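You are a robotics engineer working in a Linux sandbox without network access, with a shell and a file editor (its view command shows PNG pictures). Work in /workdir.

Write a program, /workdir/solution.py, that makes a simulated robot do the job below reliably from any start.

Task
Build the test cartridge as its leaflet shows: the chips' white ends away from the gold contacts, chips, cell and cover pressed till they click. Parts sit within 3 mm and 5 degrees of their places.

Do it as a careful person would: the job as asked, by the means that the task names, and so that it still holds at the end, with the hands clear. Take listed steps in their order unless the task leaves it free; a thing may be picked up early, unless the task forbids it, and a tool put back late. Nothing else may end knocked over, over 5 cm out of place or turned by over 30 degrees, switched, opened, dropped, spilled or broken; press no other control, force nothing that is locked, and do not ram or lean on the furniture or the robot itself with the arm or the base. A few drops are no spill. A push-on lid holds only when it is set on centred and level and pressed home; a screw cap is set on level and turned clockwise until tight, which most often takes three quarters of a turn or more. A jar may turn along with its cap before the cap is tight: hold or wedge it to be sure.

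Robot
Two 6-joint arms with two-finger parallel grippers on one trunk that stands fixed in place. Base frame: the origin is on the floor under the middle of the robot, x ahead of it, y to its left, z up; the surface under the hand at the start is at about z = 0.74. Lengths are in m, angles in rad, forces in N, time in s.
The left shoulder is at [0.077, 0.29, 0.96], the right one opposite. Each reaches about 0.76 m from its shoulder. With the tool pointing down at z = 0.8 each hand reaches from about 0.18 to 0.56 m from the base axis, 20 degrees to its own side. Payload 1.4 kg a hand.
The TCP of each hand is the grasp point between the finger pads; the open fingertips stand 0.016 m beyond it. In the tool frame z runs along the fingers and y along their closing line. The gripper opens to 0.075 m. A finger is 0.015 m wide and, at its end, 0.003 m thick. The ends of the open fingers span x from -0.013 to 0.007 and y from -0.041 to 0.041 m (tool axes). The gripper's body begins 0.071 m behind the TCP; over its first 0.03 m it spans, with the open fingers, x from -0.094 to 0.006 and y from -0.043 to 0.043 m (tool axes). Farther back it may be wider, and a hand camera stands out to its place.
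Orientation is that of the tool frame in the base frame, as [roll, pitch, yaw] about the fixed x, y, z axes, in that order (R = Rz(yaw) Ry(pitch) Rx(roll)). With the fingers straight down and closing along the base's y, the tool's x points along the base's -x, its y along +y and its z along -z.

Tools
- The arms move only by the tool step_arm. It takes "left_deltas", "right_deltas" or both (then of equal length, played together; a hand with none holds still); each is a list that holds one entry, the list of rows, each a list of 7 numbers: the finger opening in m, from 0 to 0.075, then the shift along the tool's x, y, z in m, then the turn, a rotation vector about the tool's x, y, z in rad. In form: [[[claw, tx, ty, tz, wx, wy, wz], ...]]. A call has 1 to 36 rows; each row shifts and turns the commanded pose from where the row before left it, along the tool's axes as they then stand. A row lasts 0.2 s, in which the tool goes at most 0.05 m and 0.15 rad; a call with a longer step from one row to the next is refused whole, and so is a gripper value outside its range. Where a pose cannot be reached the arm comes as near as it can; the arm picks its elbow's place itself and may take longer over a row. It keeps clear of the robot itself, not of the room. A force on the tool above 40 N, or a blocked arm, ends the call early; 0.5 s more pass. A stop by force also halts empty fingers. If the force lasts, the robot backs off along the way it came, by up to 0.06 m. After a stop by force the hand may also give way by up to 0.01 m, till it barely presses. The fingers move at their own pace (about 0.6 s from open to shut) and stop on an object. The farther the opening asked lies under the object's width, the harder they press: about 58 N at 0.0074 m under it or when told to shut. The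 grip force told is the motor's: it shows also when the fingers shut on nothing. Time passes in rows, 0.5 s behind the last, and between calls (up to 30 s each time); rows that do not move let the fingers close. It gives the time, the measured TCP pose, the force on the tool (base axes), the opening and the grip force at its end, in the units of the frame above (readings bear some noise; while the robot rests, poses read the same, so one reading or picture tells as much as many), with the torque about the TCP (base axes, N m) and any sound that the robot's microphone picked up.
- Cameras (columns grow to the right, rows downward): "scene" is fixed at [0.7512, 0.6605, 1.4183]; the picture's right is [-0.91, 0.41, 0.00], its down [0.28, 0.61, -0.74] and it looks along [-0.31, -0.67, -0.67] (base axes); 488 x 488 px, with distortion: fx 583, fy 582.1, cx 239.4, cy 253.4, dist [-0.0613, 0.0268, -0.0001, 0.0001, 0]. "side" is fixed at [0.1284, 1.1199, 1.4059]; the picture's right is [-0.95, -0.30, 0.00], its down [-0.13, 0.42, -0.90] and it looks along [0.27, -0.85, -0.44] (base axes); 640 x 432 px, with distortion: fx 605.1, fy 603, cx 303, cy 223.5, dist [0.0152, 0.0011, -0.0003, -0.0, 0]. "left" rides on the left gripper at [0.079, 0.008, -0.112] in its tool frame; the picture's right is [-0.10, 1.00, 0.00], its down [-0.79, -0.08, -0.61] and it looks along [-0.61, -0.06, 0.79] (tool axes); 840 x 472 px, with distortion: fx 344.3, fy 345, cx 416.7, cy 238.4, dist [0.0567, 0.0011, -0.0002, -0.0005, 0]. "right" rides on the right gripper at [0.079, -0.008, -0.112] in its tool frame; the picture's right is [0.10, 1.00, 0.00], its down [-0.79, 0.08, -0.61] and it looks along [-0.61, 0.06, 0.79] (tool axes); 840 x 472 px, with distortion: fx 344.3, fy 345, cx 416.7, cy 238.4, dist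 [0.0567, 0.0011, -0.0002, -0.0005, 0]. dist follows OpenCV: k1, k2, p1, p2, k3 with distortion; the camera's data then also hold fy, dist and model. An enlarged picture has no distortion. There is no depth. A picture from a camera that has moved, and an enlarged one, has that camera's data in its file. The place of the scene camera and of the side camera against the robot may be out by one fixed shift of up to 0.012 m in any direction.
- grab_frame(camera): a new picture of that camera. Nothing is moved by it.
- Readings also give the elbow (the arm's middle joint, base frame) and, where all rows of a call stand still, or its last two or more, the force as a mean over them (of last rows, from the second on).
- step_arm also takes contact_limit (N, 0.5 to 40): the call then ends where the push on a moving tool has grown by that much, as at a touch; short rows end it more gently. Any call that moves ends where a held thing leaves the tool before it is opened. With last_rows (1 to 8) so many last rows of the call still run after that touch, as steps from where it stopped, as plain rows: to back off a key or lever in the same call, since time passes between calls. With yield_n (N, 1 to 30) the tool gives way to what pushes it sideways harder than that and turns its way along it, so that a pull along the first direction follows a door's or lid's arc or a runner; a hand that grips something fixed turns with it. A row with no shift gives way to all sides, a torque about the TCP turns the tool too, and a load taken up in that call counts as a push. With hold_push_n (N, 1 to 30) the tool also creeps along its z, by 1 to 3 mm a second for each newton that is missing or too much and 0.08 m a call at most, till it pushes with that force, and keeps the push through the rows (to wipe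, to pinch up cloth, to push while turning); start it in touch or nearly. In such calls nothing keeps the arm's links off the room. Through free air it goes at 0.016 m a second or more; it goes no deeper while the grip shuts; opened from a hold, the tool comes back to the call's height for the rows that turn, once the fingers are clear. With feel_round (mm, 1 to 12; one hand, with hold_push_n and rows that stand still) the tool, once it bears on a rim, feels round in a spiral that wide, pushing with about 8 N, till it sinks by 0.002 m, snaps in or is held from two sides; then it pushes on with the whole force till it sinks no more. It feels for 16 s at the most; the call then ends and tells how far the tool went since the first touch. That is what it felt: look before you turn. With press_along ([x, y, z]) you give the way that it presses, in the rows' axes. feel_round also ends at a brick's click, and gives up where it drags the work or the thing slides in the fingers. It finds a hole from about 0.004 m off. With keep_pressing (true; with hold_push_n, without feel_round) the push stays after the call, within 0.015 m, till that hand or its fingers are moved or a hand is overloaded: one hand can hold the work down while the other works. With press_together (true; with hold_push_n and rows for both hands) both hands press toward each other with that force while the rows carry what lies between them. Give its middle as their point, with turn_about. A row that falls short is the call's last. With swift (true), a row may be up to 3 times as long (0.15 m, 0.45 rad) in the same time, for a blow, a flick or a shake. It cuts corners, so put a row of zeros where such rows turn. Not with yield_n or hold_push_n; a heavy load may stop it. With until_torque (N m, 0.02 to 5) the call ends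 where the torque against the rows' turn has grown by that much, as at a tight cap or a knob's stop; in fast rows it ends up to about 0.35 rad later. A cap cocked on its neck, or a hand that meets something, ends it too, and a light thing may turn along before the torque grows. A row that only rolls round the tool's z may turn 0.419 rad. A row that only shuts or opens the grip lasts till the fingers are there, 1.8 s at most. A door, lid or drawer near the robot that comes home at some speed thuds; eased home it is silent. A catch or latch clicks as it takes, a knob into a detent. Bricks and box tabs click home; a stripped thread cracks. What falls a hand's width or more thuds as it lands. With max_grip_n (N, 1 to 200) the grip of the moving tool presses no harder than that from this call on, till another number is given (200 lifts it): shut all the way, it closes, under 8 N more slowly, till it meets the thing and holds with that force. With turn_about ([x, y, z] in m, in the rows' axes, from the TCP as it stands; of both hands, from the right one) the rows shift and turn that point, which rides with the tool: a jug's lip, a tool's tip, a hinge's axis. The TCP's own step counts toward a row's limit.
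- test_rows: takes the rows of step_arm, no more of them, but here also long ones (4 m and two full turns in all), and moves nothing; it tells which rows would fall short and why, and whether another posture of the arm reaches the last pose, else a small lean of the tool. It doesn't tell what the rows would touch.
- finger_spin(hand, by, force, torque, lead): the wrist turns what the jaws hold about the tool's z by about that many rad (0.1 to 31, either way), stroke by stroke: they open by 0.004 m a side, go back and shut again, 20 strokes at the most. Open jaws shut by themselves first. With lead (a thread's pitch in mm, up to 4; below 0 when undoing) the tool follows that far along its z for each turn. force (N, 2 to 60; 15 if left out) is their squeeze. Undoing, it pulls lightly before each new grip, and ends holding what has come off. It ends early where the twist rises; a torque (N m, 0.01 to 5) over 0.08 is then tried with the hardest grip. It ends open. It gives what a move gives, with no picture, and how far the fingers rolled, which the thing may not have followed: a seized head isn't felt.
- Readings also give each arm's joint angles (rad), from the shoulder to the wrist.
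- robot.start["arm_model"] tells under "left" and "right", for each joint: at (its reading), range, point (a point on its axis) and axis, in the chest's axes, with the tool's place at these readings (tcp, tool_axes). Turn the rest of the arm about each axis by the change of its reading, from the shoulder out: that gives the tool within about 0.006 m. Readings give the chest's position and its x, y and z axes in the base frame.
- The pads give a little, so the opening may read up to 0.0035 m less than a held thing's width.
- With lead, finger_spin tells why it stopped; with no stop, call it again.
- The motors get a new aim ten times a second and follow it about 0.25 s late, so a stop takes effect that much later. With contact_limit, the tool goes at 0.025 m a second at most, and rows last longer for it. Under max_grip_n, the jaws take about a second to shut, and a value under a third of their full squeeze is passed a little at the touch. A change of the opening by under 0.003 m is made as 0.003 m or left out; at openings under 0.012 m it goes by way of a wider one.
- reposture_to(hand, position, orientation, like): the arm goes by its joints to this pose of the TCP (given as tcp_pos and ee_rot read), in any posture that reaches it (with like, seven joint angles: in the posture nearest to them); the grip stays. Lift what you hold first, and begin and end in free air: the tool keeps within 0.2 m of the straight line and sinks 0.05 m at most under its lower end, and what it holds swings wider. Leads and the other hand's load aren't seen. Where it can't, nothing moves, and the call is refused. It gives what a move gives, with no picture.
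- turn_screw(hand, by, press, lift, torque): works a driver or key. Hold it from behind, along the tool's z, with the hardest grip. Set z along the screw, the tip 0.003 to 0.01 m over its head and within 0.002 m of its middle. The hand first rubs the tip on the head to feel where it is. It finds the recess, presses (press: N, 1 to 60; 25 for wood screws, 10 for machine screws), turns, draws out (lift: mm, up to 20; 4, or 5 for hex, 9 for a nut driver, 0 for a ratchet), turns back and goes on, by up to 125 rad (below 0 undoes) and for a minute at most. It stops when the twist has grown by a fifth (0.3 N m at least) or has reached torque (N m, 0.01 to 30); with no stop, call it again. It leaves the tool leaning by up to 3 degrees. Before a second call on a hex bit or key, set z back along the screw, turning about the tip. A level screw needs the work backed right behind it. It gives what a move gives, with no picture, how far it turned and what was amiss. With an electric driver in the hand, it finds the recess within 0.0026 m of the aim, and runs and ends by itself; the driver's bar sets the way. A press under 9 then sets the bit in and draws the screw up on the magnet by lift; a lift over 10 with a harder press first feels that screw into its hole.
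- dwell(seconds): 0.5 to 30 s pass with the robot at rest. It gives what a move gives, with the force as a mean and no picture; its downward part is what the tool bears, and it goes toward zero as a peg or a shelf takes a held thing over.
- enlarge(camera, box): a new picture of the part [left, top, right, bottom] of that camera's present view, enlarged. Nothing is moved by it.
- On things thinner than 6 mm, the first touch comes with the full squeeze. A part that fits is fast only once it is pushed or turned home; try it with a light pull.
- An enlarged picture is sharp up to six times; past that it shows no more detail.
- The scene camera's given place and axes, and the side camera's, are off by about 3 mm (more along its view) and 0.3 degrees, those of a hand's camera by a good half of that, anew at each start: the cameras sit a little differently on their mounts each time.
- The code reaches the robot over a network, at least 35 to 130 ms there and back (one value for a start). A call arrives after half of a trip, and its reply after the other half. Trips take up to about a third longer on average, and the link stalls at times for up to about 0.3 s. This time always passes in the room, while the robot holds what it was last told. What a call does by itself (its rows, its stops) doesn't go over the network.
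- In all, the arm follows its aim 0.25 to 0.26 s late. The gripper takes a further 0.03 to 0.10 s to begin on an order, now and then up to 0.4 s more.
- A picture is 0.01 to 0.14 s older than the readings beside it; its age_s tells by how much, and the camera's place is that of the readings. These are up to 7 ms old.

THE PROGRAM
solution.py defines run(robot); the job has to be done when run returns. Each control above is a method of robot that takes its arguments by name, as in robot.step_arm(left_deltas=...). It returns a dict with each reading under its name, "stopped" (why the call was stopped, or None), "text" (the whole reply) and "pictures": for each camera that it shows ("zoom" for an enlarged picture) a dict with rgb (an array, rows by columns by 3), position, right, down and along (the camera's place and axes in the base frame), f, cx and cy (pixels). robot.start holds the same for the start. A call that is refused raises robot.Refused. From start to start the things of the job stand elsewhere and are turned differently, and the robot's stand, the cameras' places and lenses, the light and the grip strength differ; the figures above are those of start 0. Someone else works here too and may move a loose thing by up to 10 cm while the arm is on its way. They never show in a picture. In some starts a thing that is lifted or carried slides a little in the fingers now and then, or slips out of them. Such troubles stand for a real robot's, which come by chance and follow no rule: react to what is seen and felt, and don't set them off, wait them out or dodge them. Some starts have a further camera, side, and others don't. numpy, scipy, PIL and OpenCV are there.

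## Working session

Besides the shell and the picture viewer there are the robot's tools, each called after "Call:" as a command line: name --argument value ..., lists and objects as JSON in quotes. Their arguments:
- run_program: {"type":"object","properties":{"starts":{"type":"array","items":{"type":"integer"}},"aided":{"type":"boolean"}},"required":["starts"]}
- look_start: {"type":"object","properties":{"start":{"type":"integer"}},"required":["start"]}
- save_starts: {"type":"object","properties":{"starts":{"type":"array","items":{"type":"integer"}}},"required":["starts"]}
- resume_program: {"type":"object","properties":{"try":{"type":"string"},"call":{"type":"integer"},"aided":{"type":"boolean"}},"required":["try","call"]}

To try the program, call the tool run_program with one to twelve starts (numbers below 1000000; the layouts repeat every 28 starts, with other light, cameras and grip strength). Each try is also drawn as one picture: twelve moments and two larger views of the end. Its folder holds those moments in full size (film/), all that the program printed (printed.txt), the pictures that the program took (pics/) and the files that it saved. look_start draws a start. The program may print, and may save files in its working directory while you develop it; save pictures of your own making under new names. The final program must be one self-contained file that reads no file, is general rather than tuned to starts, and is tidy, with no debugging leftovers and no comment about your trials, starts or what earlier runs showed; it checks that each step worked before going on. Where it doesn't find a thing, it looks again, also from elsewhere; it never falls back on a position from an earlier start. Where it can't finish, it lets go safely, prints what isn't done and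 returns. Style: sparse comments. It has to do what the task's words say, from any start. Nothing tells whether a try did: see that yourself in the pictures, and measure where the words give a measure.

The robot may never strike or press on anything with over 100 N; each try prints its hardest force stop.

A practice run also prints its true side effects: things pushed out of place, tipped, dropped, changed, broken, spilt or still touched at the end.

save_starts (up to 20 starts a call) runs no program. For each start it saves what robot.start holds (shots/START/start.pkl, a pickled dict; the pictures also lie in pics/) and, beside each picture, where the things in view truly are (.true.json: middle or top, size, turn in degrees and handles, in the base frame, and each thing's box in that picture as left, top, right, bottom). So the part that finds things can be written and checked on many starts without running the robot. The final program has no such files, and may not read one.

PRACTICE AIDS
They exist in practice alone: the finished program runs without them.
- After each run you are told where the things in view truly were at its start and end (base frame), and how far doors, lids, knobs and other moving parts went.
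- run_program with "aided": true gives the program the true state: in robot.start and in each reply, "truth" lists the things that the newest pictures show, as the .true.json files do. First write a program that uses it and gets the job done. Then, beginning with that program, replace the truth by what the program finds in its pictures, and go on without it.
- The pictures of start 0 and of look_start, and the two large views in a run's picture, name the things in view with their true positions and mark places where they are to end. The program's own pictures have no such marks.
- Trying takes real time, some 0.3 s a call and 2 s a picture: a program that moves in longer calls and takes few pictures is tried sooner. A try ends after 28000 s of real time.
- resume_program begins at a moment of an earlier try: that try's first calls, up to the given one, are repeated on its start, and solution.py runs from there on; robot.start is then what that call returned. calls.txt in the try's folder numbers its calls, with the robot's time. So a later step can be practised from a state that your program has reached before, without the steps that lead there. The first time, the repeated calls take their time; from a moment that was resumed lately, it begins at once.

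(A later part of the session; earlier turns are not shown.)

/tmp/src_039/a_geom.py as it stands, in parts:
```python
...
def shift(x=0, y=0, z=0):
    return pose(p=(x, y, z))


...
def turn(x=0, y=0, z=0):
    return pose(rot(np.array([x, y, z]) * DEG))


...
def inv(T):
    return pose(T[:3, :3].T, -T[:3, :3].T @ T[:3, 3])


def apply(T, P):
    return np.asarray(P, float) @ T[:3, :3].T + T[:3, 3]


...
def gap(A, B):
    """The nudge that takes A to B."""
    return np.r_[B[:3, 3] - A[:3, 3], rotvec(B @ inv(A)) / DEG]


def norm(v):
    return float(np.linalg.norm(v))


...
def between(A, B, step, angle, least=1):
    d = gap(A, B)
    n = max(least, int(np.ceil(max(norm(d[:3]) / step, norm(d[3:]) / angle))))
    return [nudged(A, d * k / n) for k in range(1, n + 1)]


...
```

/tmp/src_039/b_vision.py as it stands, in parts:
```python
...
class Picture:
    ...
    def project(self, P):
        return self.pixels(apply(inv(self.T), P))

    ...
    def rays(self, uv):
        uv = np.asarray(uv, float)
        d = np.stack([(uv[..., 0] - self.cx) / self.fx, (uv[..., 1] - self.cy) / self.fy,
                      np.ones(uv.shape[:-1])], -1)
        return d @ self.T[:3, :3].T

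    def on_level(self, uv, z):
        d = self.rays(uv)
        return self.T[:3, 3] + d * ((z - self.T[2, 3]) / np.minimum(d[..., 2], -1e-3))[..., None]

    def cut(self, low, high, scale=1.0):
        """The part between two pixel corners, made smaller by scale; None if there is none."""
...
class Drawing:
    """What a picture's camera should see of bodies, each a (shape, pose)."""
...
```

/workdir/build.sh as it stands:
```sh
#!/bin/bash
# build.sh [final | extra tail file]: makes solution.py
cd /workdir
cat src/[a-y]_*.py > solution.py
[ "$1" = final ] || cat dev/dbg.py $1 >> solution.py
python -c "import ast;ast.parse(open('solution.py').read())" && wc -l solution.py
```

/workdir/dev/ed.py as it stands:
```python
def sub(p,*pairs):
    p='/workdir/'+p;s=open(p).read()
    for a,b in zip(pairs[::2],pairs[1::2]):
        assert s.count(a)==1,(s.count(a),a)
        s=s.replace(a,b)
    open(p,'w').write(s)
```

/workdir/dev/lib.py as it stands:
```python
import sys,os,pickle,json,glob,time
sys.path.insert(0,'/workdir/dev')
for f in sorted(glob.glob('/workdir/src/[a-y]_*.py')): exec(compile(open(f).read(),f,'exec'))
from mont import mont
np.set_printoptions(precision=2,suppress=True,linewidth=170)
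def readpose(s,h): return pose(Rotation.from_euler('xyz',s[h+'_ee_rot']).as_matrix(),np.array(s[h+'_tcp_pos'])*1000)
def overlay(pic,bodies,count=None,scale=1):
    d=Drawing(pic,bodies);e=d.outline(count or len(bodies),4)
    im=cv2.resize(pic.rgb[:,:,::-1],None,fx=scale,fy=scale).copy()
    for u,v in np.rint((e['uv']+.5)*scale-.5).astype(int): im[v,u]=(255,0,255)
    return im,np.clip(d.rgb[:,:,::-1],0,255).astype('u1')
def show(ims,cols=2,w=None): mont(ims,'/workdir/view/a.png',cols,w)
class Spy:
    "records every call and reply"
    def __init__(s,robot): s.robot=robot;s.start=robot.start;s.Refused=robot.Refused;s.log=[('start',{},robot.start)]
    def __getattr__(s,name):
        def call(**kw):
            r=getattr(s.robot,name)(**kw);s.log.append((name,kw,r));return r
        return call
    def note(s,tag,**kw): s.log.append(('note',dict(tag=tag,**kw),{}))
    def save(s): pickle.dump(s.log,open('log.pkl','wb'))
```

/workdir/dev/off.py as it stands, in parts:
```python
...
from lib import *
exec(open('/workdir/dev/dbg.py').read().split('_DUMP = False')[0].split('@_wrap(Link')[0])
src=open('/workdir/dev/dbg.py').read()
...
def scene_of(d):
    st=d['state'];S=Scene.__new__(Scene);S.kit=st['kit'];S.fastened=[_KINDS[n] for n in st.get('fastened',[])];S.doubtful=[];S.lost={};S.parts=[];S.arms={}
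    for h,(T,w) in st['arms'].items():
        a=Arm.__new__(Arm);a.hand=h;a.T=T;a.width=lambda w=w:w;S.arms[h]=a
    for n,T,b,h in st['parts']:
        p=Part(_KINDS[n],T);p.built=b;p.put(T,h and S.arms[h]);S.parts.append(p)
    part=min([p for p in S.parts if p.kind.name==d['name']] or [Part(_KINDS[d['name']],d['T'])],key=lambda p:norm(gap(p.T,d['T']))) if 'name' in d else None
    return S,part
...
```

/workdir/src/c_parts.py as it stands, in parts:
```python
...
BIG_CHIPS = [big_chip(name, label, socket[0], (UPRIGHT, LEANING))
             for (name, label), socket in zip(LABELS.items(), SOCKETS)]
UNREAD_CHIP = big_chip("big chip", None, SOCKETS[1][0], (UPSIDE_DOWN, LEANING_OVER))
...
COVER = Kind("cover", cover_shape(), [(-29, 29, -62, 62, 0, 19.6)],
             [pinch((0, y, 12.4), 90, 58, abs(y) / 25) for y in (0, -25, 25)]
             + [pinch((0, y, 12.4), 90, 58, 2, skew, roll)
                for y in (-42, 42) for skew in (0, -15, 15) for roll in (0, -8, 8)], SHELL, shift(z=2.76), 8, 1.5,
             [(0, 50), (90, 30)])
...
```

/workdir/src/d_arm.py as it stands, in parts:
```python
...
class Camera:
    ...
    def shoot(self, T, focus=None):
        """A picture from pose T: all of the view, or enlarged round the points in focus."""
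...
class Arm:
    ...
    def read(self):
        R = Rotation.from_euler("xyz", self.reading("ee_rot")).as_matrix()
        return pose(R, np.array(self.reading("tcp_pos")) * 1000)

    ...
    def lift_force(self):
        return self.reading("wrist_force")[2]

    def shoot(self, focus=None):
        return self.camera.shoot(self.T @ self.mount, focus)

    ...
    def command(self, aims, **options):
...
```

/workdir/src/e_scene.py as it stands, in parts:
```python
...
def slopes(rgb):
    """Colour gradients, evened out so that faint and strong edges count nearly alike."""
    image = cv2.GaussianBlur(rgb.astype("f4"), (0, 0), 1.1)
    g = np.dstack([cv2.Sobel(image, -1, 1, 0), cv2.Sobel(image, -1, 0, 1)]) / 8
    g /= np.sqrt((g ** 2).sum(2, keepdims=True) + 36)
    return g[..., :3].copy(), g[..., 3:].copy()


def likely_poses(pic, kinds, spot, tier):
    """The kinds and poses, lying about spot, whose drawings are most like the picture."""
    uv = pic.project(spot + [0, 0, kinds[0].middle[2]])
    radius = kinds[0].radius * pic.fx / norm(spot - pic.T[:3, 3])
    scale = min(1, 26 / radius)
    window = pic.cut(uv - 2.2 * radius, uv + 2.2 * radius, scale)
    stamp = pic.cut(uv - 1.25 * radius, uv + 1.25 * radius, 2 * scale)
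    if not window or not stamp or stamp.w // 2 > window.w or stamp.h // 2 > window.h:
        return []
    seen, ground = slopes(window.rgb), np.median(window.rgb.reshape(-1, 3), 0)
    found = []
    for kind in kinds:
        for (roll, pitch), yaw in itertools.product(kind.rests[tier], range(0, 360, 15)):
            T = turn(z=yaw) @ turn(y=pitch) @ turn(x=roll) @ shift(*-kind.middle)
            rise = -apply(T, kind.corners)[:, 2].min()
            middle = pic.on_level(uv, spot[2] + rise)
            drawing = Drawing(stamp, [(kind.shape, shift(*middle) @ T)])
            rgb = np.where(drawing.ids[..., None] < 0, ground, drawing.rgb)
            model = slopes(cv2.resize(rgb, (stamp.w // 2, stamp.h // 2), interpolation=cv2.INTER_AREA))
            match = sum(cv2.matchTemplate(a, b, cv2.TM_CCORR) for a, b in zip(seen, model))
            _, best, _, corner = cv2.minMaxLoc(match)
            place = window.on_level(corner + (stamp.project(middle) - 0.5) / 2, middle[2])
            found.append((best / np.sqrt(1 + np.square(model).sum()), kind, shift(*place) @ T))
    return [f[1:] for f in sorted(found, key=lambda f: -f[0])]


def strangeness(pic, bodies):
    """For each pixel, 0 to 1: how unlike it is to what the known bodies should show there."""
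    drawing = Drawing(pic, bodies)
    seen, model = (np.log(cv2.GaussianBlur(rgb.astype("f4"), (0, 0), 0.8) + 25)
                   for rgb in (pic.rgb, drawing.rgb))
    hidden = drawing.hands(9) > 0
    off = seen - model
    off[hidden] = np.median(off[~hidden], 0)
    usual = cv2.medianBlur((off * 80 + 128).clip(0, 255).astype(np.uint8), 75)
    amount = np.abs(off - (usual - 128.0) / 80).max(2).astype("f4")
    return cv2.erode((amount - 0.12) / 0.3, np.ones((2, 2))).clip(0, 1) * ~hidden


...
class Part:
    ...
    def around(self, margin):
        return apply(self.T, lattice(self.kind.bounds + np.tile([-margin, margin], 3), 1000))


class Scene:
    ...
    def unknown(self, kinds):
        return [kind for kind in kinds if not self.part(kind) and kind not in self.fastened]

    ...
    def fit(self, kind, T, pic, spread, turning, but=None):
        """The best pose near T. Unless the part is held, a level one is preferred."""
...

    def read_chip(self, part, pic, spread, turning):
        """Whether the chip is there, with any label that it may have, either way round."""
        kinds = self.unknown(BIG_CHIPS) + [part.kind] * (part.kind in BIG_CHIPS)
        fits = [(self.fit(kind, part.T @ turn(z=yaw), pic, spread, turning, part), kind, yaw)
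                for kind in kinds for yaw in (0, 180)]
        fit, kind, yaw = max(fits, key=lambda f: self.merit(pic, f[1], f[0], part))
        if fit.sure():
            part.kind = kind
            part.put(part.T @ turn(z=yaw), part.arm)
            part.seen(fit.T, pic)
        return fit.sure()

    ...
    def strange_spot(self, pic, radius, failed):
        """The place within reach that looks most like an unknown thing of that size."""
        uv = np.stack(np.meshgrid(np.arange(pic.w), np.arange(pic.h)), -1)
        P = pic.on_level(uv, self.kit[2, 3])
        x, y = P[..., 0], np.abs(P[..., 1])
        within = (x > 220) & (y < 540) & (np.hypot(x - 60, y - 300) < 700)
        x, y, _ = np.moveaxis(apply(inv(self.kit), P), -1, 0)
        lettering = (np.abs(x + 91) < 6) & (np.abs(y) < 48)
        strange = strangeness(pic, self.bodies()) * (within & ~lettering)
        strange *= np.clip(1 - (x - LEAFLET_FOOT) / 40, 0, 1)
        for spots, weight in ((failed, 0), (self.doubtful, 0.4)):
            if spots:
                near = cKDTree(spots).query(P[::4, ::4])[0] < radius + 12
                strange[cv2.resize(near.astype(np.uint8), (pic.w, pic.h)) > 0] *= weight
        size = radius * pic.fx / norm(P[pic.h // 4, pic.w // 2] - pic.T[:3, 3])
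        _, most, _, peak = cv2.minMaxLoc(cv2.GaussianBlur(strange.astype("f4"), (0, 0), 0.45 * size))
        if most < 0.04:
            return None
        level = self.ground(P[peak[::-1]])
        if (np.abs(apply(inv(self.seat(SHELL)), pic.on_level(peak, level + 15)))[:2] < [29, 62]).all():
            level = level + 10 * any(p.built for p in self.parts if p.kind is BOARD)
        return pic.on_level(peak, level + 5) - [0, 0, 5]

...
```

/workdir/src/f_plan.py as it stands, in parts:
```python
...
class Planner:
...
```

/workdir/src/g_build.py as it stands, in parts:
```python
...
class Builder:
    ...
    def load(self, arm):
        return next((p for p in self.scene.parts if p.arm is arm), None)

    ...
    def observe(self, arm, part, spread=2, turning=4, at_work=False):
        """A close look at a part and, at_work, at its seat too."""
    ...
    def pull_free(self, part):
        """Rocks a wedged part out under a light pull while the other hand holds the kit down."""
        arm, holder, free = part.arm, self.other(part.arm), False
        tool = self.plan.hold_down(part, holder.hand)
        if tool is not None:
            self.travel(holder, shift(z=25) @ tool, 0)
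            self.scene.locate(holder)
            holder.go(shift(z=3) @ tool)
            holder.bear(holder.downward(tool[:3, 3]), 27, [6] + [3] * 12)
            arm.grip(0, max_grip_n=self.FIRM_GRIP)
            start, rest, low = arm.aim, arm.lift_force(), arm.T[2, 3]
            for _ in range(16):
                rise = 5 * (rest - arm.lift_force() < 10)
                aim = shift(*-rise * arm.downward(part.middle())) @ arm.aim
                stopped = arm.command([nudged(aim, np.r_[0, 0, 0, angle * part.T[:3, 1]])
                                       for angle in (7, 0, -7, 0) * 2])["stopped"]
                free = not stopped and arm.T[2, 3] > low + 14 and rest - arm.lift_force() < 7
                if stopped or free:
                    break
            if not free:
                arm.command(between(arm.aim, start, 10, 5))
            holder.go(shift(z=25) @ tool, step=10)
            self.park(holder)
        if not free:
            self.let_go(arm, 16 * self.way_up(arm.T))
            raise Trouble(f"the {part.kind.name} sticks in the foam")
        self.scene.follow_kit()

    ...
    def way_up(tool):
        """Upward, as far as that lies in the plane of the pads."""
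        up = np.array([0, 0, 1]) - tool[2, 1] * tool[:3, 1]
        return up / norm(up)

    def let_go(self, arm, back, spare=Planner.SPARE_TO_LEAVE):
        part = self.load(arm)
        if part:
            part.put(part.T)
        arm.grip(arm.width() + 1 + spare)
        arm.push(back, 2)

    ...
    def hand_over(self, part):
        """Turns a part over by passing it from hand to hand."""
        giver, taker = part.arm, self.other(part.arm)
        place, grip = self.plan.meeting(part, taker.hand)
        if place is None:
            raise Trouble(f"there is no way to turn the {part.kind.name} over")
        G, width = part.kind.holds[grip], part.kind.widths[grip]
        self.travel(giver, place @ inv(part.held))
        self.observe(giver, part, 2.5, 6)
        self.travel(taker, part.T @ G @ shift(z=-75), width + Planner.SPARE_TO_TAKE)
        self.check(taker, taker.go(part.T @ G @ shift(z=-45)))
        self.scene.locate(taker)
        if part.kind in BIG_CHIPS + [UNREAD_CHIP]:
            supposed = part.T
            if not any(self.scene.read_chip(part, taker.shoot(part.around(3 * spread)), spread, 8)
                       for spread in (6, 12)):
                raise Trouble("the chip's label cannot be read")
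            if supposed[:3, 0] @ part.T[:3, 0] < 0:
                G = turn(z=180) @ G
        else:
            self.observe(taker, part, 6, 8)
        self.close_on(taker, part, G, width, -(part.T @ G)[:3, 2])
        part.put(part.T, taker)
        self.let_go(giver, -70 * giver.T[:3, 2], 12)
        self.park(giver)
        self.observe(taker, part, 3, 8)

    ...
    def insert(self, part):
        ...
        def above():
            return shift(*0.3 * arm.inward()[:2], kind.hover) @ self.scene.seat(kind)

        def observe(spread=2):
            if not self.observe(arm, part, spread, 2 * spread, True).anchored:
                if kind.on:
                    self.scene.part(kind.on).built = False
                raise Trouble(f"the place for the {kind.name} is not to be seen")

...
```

View /workdir/view/a.png

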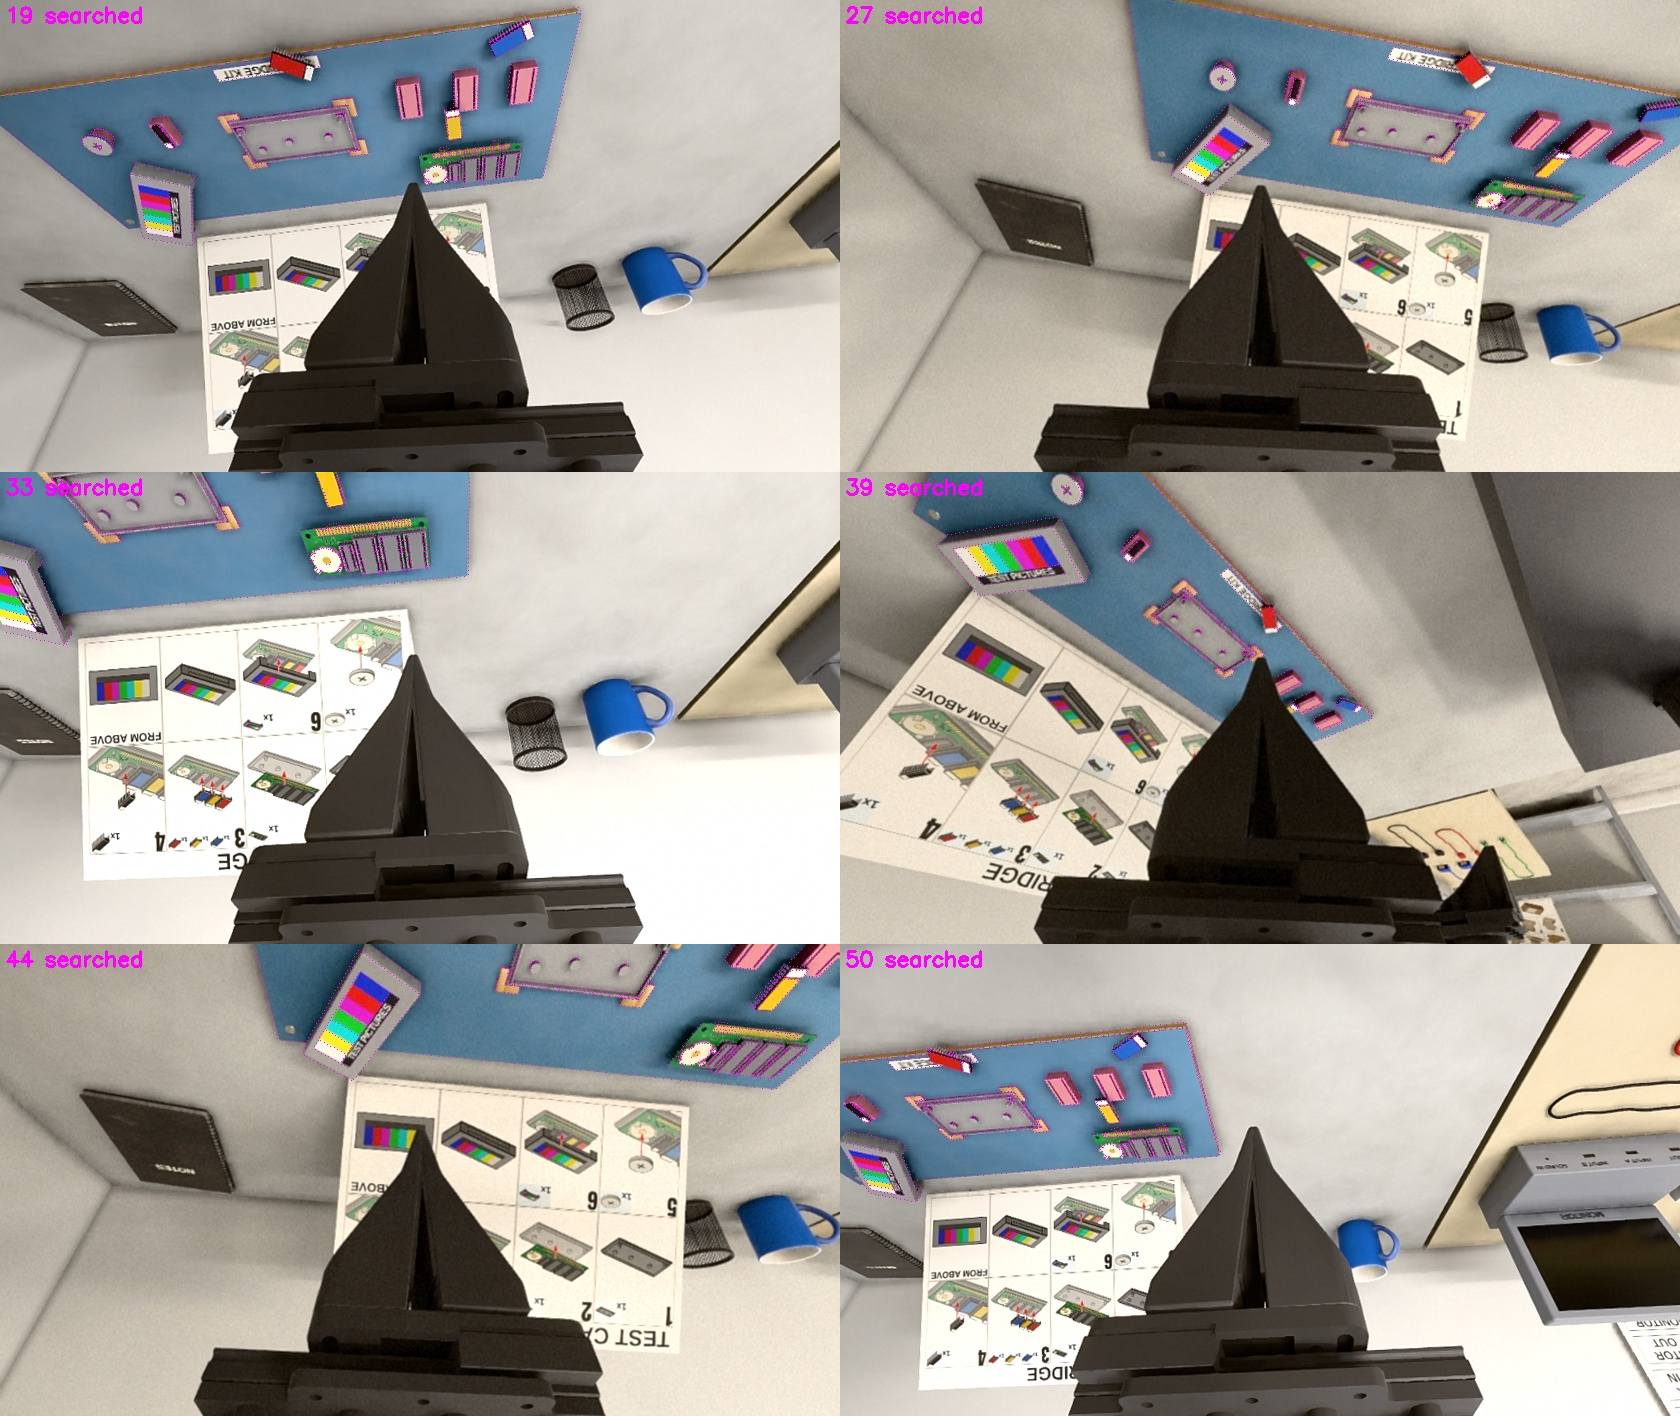

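```bash
cd /workdir && cat > /tmp/e5.py <<'EOF'
import sys; sys.path.insert(0,'/workdir/dev')
from ed import sub
s=open('/workdir/src/e_scene.py').read()
a=s.index('def likely_poses'); b=s.index('def strangeness')
s=s[:a]+'''class Stencil:
    """Slides small drawings of a kind of part over the picture, up to reach mm from a point."""

    def __init__(self, pic, kind, point, reach):
        uv, zoom = pic.project(point), pic.fx / norm(point - pic.T[:3, 3])
        half, scale = 1.25 * kind.radius * zoom, min(1, 26 / (kind.radius * zoom))
        self.window = pic.cut(uv - half - reach * zoom, uv + half + reach * zoom, scale)
        self.stamp = pic.cut(uv - half, uv + half, 2 * scale)
        self.usable = (self.window and self.stamp and self.stamp.w // 2 <= self.window.w
                       and self.stamp.h // 2 <= self.window.h)
        if self.usable:
            self.seen = slopes(self.window.rgb)
            self.ground = np.median(self.window.rgb.reshape(-1, 3), 0)

    def match(self, kind, T):
        """How well a part posed like T matches at best, and where its middle is in the window."""
        drawing, size = Drawing(self.stamp, [(kind.shape, T)]), (self.stamp.w // 2, self.stamp.h // 2)
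        rgb = np.where(drawing.ids[..., None] < 0, self.ground, drawing.rgb)
        model = slopes(cv2.resize(rgb, size, interpolation=cv2.INTER_AREA))
        match = sum(cv2.matchTemplate(a, b, cv2.TM_CCORR) for a, b in zip(self.seen, model))
        _, best, _, corner = cv2.minMaxLoc(match)
        uv = corner + (self.stamp.project(apply(T, kind.middle)) - 0.5) / 2
        return best / np.sqrt(1 + np.square(model).sum()), uv


def likely_poses(pic, kinds, spot, tier):
    """The kinds and poses, lying about spot, whose drawings are most like the picture."""
    point, found = spot + [0, 0, kinds[0].middle[2]], []
    stencil = Stencil(pic, kinds[0], point, 0.95 * kinds[0].radius)
    for kind in kinds if stencil.usable else []:
        for (roll, pitch), yaw in itertools.product(kind.rests[tier], range(0, 360, 15)):
            T = turn(z=yaw) @ turn(y=pitch) @ turn(x=roll) @ shift(*-kind.middle)
            level = spot[2] - apply(T, kind.corners)[:, 2].min()
            likeness, uv = stencil.match(kind, shift(*pic.on_level(pic.project(point), level)) @ T)
            found.append((likeness, kind, shift(*stencil.window.on_level(uv, level)) @ T))
    return [f[1:] for f in sorted(found, key=lambda f: -f[0])]


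'''+s[b:]
open('/workdir/src/e_scene.py','w').write(s)
sub('src/e_scene.py',
'''        lettering = (np.abs(x + 91) < 6) & (np.abs(y) < 48)
''','''        lettering = (np.abs(x + 91) < 6) & (np.abs(y) < 48) & (np.ptp(pic.rgb, axis=2) < 70)
''',
'''    def read_chip(self, part, pic, spread, turning):
        """Whether the chip is there, with any label that it may have, either way round."""
        kinds = self.unknown(BIG_CHIPS) + [part.kind] * (part.kind in BIG_CHIPS)
        fits = [(self.fit(kind, part.T @ turn(z=yaw), pic, spread, turning, part), kind, yaw)
                for kind in kinds for yaw in (0, 180)]
''','''    def readings(self, part):
        """Each kind and turn that a part may prove to have once it is seen from above."""
        if part.kind not in BIG_CHIPS + [UNREAD_CHIP]:
            return [(part.kind, 0)]
        kinds = self.unknown(BIG_CHIPS) + [part.kind] * (part.kind in BIG_CHIPS)
        return list(itertools.product(kinds, (0, 180)))

    def find_holder(self, part, pic):
        """Roughly, by the other hand's picture of the part, where the hand that holds it is."""
        middle = part.middle()
        stencil = Stencil(pic, part.kind, middle, 35)
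        if stencil.usable:
            _, uv = max((stencil.match(kind, part.T @ turn(z=yaw)) for kind, yaw in self.readings(part)),
                        key=lambda match: match[0])
            there = pic.T[:3, 3] + apply(inv(pic.T), middle)[2] * stencil.window.rays(uv)
            part.arm.T = shift(*there - middle) @ part.arm.T

    def read_chip(self, part, pic, spread, turning):
        """Whether the chip is there, with any label that it may have, either way round."""
        fits = [(self.fit(kind, part.T @ turn(z=yaw), pic, spread, turning, part), kind, yaw)
                for kind, yaw in self.readings(part)]
''')
sub('src/g_build.py',
'''        if part.kind in BIG_CHIPS + [UNREAD_CHIP]:
            supposed = part.T
            if not any(self.scene.read_chip(part, taker.shoot(part.around(3 * spread)), spread, 8)
                       for spread in (6, 12)):
''','''        self.scene.find_holder(part, taker.shoot(part.around(30)))
        if part.kind in BIG_CHIPS + [UNREAD_CHIP]:
            supposed = part.T
            if not any(self.scene.read_chip(part, taker.shoot(part.around(2 * spread)), spread, 8)
                       for spread in (6, 12)):
''',
'''        arm.command(between(arm.aim, start, 10, 5))
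        part.clicked |=''','''        for aim in between(arm.aim, start, 4.5, 5):
            arm.command([aim])
            if arm.lift_force() < 1.5:
                break
        part.clicked |=''',
'''                self.let_go(arm, 16 * self.way_up(arm.T))
                self.observe(arm, part, 2, 8, True)
''','''                spare = Planner.SPARE_TO_LEAVE * (2 if kind is COVER else 1)
                self.let_go(arm, 16 * self.way_up(arm.T), spare)
                self.observe(arm, part, 2, 8, True)
''')
EOF
python /tmp/e5.py; ./build.sh; cat > /tmp/t.py <<'EOF'
import sys,time; sys.path.insert(0,'/workdir/dev')
from off import *
import glob
out=sys.stdout.write
for c in ('019','027','039'):
    d=load(f'/workdir/runs/047_start75/d{c}_wide.pkl');S,_=scene_of(d);failed=[]
    for k in range(3): failed.append(S.strange_spot(d['pic'],BIG_CHIPS[0].radius,failed))
    out(f'{c} {np.array(failed)[:,:2].round().tolist()}\n')
for f in sorted(glob.glob('/workdir/runs/0[34][3479]_*/d*_read.pkl')):
    d=load(f)
    if d['spread']<6: continue
    S,part=scene_of(d)
    if not part.arm: continue
    T=part.T;t=time.time();S.find_holder(part,d['pic']);T1=part.T;ok=S.read_chip(part,d['pic'],6,8)
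    out(f"{f[14:]} coarse {gap(T,T1)[:3]} fine {gap(T1,part.T)[:3]} {ok} {part.kind.name} {time.time()-t:.1f}\n")
EOF
cd /tmp && python t.py
```

```text
2304 solution.py
019 [[367.0, 41.0], [475.0, 184.0], [370.0, 236.0]]
027 [[368.0, 45.0], [421.0, 185.0], [486.0, 177.0]]
039 [[498.0, -197.0], [367.0, 44.0], [537.0, -220.0]]
033_start17/d212_read.pkl coarse [ 1.3  -1.11 -0.19] fine [ 0.45  0.81 -0.74] True memory chip 0.2
034_start10/d147_read.pkl coarse [ 0.11 -3.04 -2.09] fine [-0.07  3.2  -2.27] True picture chip 0.2
034_start12/d207_read.pkl coarse [ 0.31  0.3  -0.89] fine [-0.05 -1.73 -0.7 ] True picture chip 0.2
034_start13/d126_read.pkl coarse [-4.49 -1.17  2.87] fine [-0.01 -6.87  0.58] True picture chip 0.2
034_start15/d151_read.pkl coarse [ 1.63 -0.95  0.41] fine [-0.26  1.39 -0.79] True memory chip 0.2
034_start16/d150_read.pkl coarse [ 3.2  -0.8   2.43] fine [-0.83 -7.55 -1.16] True memory chip 0.4
034_start16/d223_read.pkl coarse [-1.19 -1.63  4.97] fine [ -1.44 -15.56  -0.38] True program chip 0.2
039_start0/d094_read.pkl coarse [20.41 -2.87  9.23] fine [0. 0. 0.] False big chip 0.4
039_start0/d127_read.pkl coarse [-4.22 -0.36  2.15] fine [-0.17 -6.57 -0.69] True memory chip 0.3
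039_start0/d202_read.pkl coarse [ 1.37 -0.76 -1.8 ] fine [-0.16  4.05 -1.04] True picture chip 0.2
039_start18/d096_read.pkl coarse [-0.54  3.76 -9.74] fine [-0.05 -1.37 -0.05] True memory chip 0.4
039_start18/d164_read.pkl coarse [-3.23  2.58  2.82] fine [-1.97 -4.19 -0.39] True picture chip 0.2
039_start21/d158_read.pkl coarse [ 0.14 -0.39  1.49] fine [ 0.03 -4.09 -0.9 ] True program chip 0.2
039_start22/d136_read.pkl coarse [ 6.84  1.27 -1.23] fine [ -0.11 -10.85  -1.01] True program chip 0.4
039_start22/d308_read.pkl coarse [ 2.98 -2.58  0.87] fine [ -8.03 -13.66   2.95] True memory chip 0.2
039_start23/d188_read.pkl coarse [-4.17  1.24  5.12] fine [-0.93 -2.68 -0.1 ] True program chip 0.2
039_start24/d155_read.pkl coarse [-5.56 -1.32  1.97] fine [ 0.58  0.94 -0.73] True picture chip 0.2
039_start26/d143_read.pkl coarse [-4.1   0.34  2.31] fine [-0.74 -4.03 -0.27] True picture chip 0.2
043_start40/d159_read.pkl coarse [10.94  1.68  2.29] fine [-0.56  0.05 -0.38] True picture chip 0.2
043_start41/d157_read.pkl coarse [ 8.85 -1.    5.5 ] fine [-0.22  8.92 -1.49] True picture chip 0.2
043_start42/d246_read.pkl coarse [-0.06 -0.44 -0.87] fine [ 0.99  2.19 -1.2 ] True program chip 0.2
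043_start43/d143_read.pkl coarse [-0.82  0.89 -1.34] fine [-0.14 -0.56 -0.57] True memory chip 0.2
043_start44/d141_read.pkl coarse [-0.91 -0.6   1.61] fine [-0.59 -3.5  -0.35] True program chip 0.3
043_start44/d214_read.pkl coarse [-0.59 -0.4   1.07] fine [-0.71 -0.    0.08] True memory chip 0.2
043_start45/d144_read.pkl coarse [ 2.96 -1.06 -0.39] fine [0.39 1.73 0.31] True memory chip 0.3
043_start45/d214_read.pkl coarse [ 1.28 -0.72 -0.54] fine [0.67 1.13 0.2 ] True program chip 0.2
043_start46/d098_read.pkl coarse [ 3.75  3.33 -8.23] fine [ -0.7  -10.74  -1.32] True memory chip 0.4
043_start46/d187_read.pkl coarse [-2.58  1.46  1.02] fine [-0.79 -2.05  0.09] True picture chip 0.2
043_start49/d186_read.pkl coarse [-0.64 -0.36  0.84] fine [ 0.39 -4.19 -0.89] True program chip 0.2
043_start50/d126_read.pkl coarse [ 7.45  2.69 -5.13] fine [  0.02 -10.46  -1.05] True program chip 0.4
043_start50/d206_read.pkl coarse [ 1.54 -1.74 -3.24] fine [ 0.97  2.14 -0.56] True memory chip 0.2
043_start51/d176_read.pkl coarse [-4.45  1.21  4.71] fine [-1.14 -4.64  0.32] True program chip 0.2
047_start52/d153_read.pkl coarse [-5.07 -1.37  2.39] fine [ 0.33  1.51 -0.07] True picture chip 0.2
047_start54/d139_read.pkl coarse [ 2.32 -2.22  2.38] fine [ 0.18  2.23 -0.69] True picture chip 0.2
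047_start55/d134_read.pkl coarse [-0.3  -4.32 11.66] fine [-0.26 -3.44 -0.41] True program chip 0.2
047_start56/d128_read.pkl coarse [ 0.21 -0.46  1.77] fine [ 0.22 -6.81 -1.17] True memory chip 0.4
047_start56/d203_read.pkl coarse [7.9  2.22 0.92] fine [-0.37  2.23 -0.53] True picture chip 0.2
047_start57/d137_read.pkl coarse [ -4.69  -1.34 -28.28] fine [0. 0. 0.] False big chip 0.4
047_start57/d138_read.pkl coarse [12.21 10.08 -5.48] fine [  6.44 -12.91   1.51] True picture chip 0.3
047_start57/d211_read.pkl coarse [-4.11  0.91  0.04] fine [-0.05  0.38  0.23] True program chip 0.2
047_start58/d160_read.pkl coarse [ 0.66  0.86 -2.56] fine [-0.26 -1.82 -0.16] True program chip 0.2
047_start59/d101_read.pkl coarse [13.71  3.81 -6.08] fine [ 0.66  1.45 -2.08] True picture chip 0.4
047_start59/d102_read.pkl coarse [15.13  4.61 -8.03] fine [-0.75  0.65 -0.05] True picture chip 0.3
047_start59/d137_read.pkl coarse [ 2.66  3.1  -8.74] fine [ 0.17 -0.1  -0.38] True picture chip 0.4
047_start59/d206_read.pkl coarse [ 2.19  1.59 -3.98] fine [-0.06 -1.21 -0.56] True memory chip 0.2
047_start61/d128_read.pkl coarse [-1.47 -0.07  0.03] fine [-0.1  -3.25 -0.05] True program chip 0.2
047_start70/d212_read.pkl coarse [-3.49 -0.57  1.22] fine [ 0.14 -5.3  -1.1 ] True program chip 0.2
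```

```bash
cd /workdir && cat > /tmp/t.py <<'EOF'
import sys,time; sys.path.insert(0,'/workdir/dev')
from off import *
ims=[]
for f in ('039_start0/d094','047_start57/d137','047_start57/d138','034_start16/d223'):
    d=load(f'/workdir/runs/{f}_read.pkl');S,part=scene_of(d)
    a,_=overlay(d['pic'],[(part.kind.shape,part.T)]);S.find_holder(part,d['pic']);b,_=overlay(d['pic'],[(part.kind.shape,part.T)]);ims+=[a,b]
show(ims,2,700)
EOF
rm -f view/a.png; cd /tmp && python t.py
```

```text
(no output)
```

View /workdir/view/a.png

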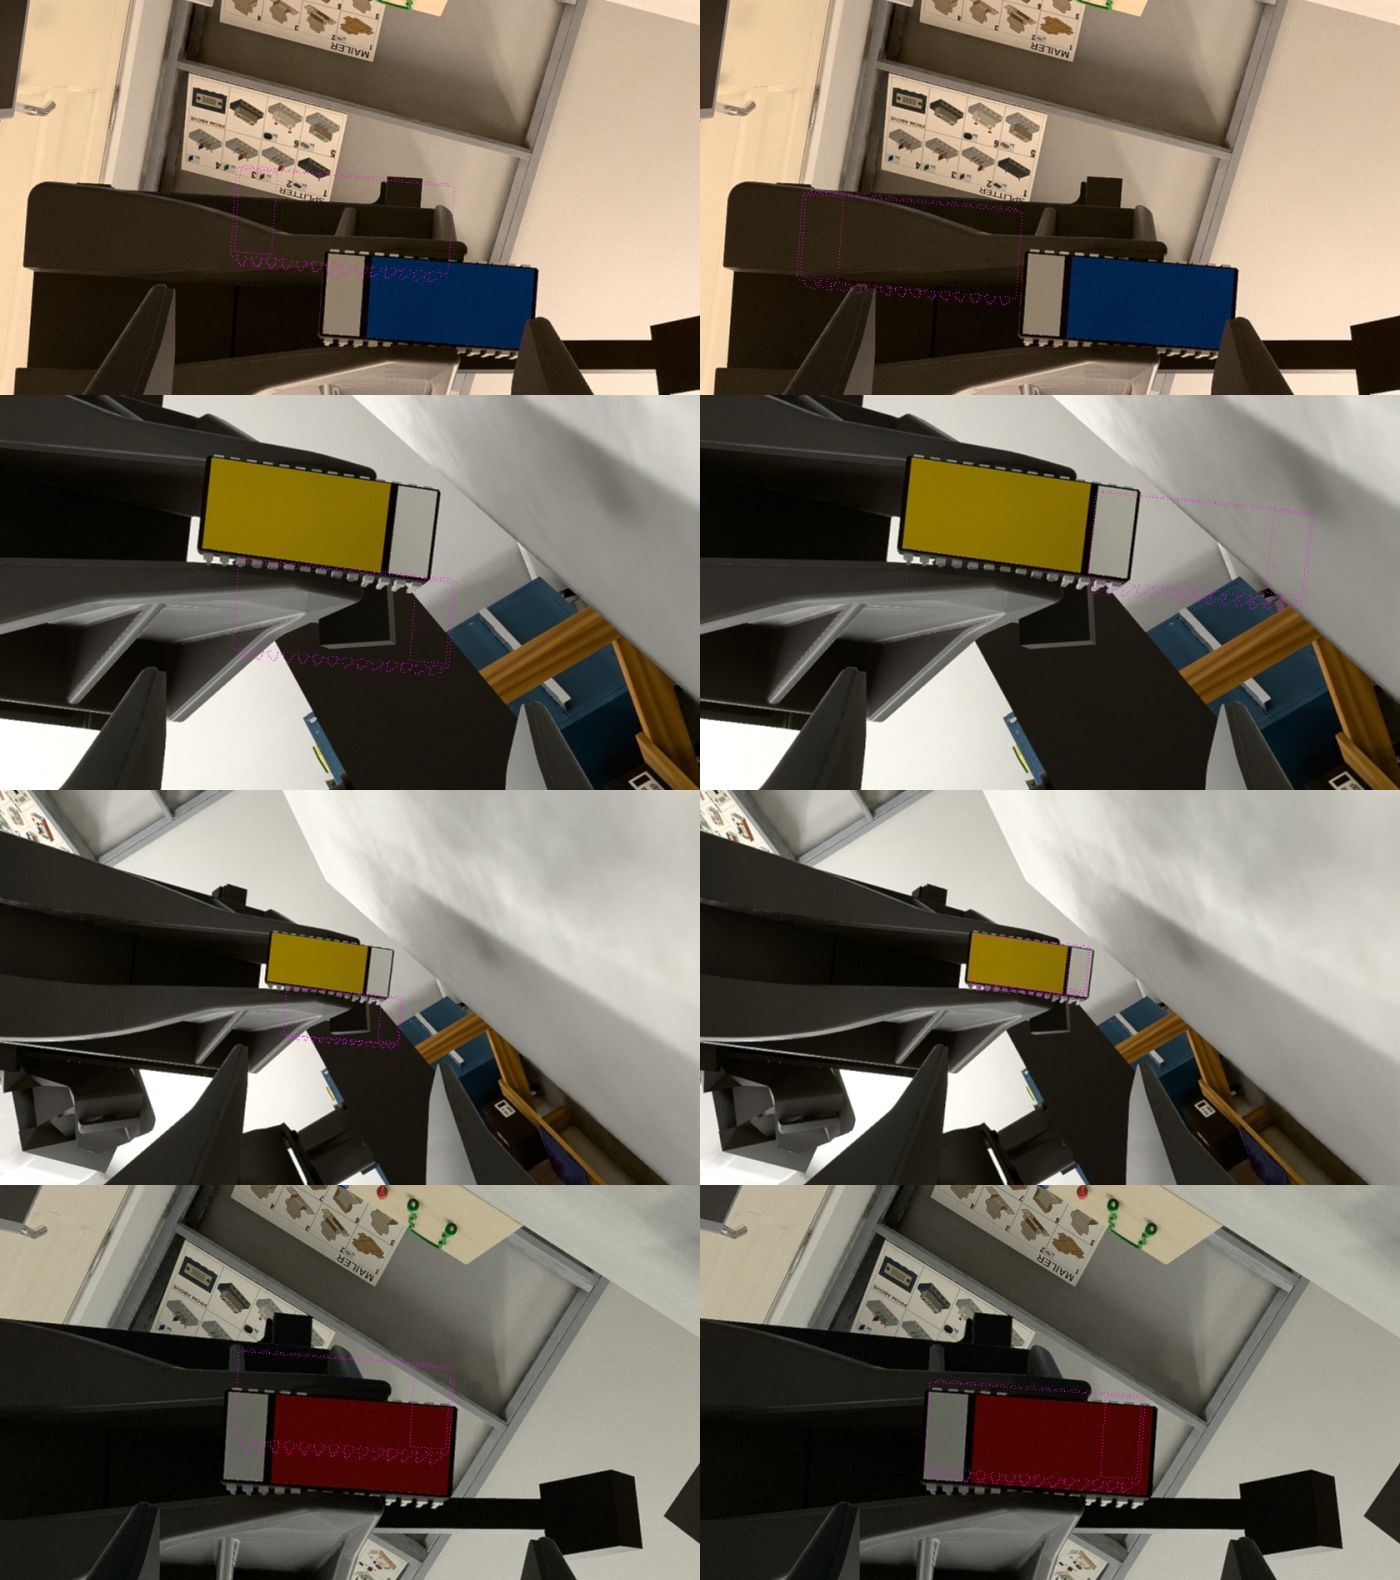

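```bash
cd /workdir && sed -i 's/taker.shoot(part.around(30))/taker.shoot(part.around(40))/' src/g_build.py && ./build.sh && df -h /workdir | tail -1 && du -sh runs
```

```text
2304 solution.py
/dev/vda        252G   11G   71G  14% /
8.7G	runs
```

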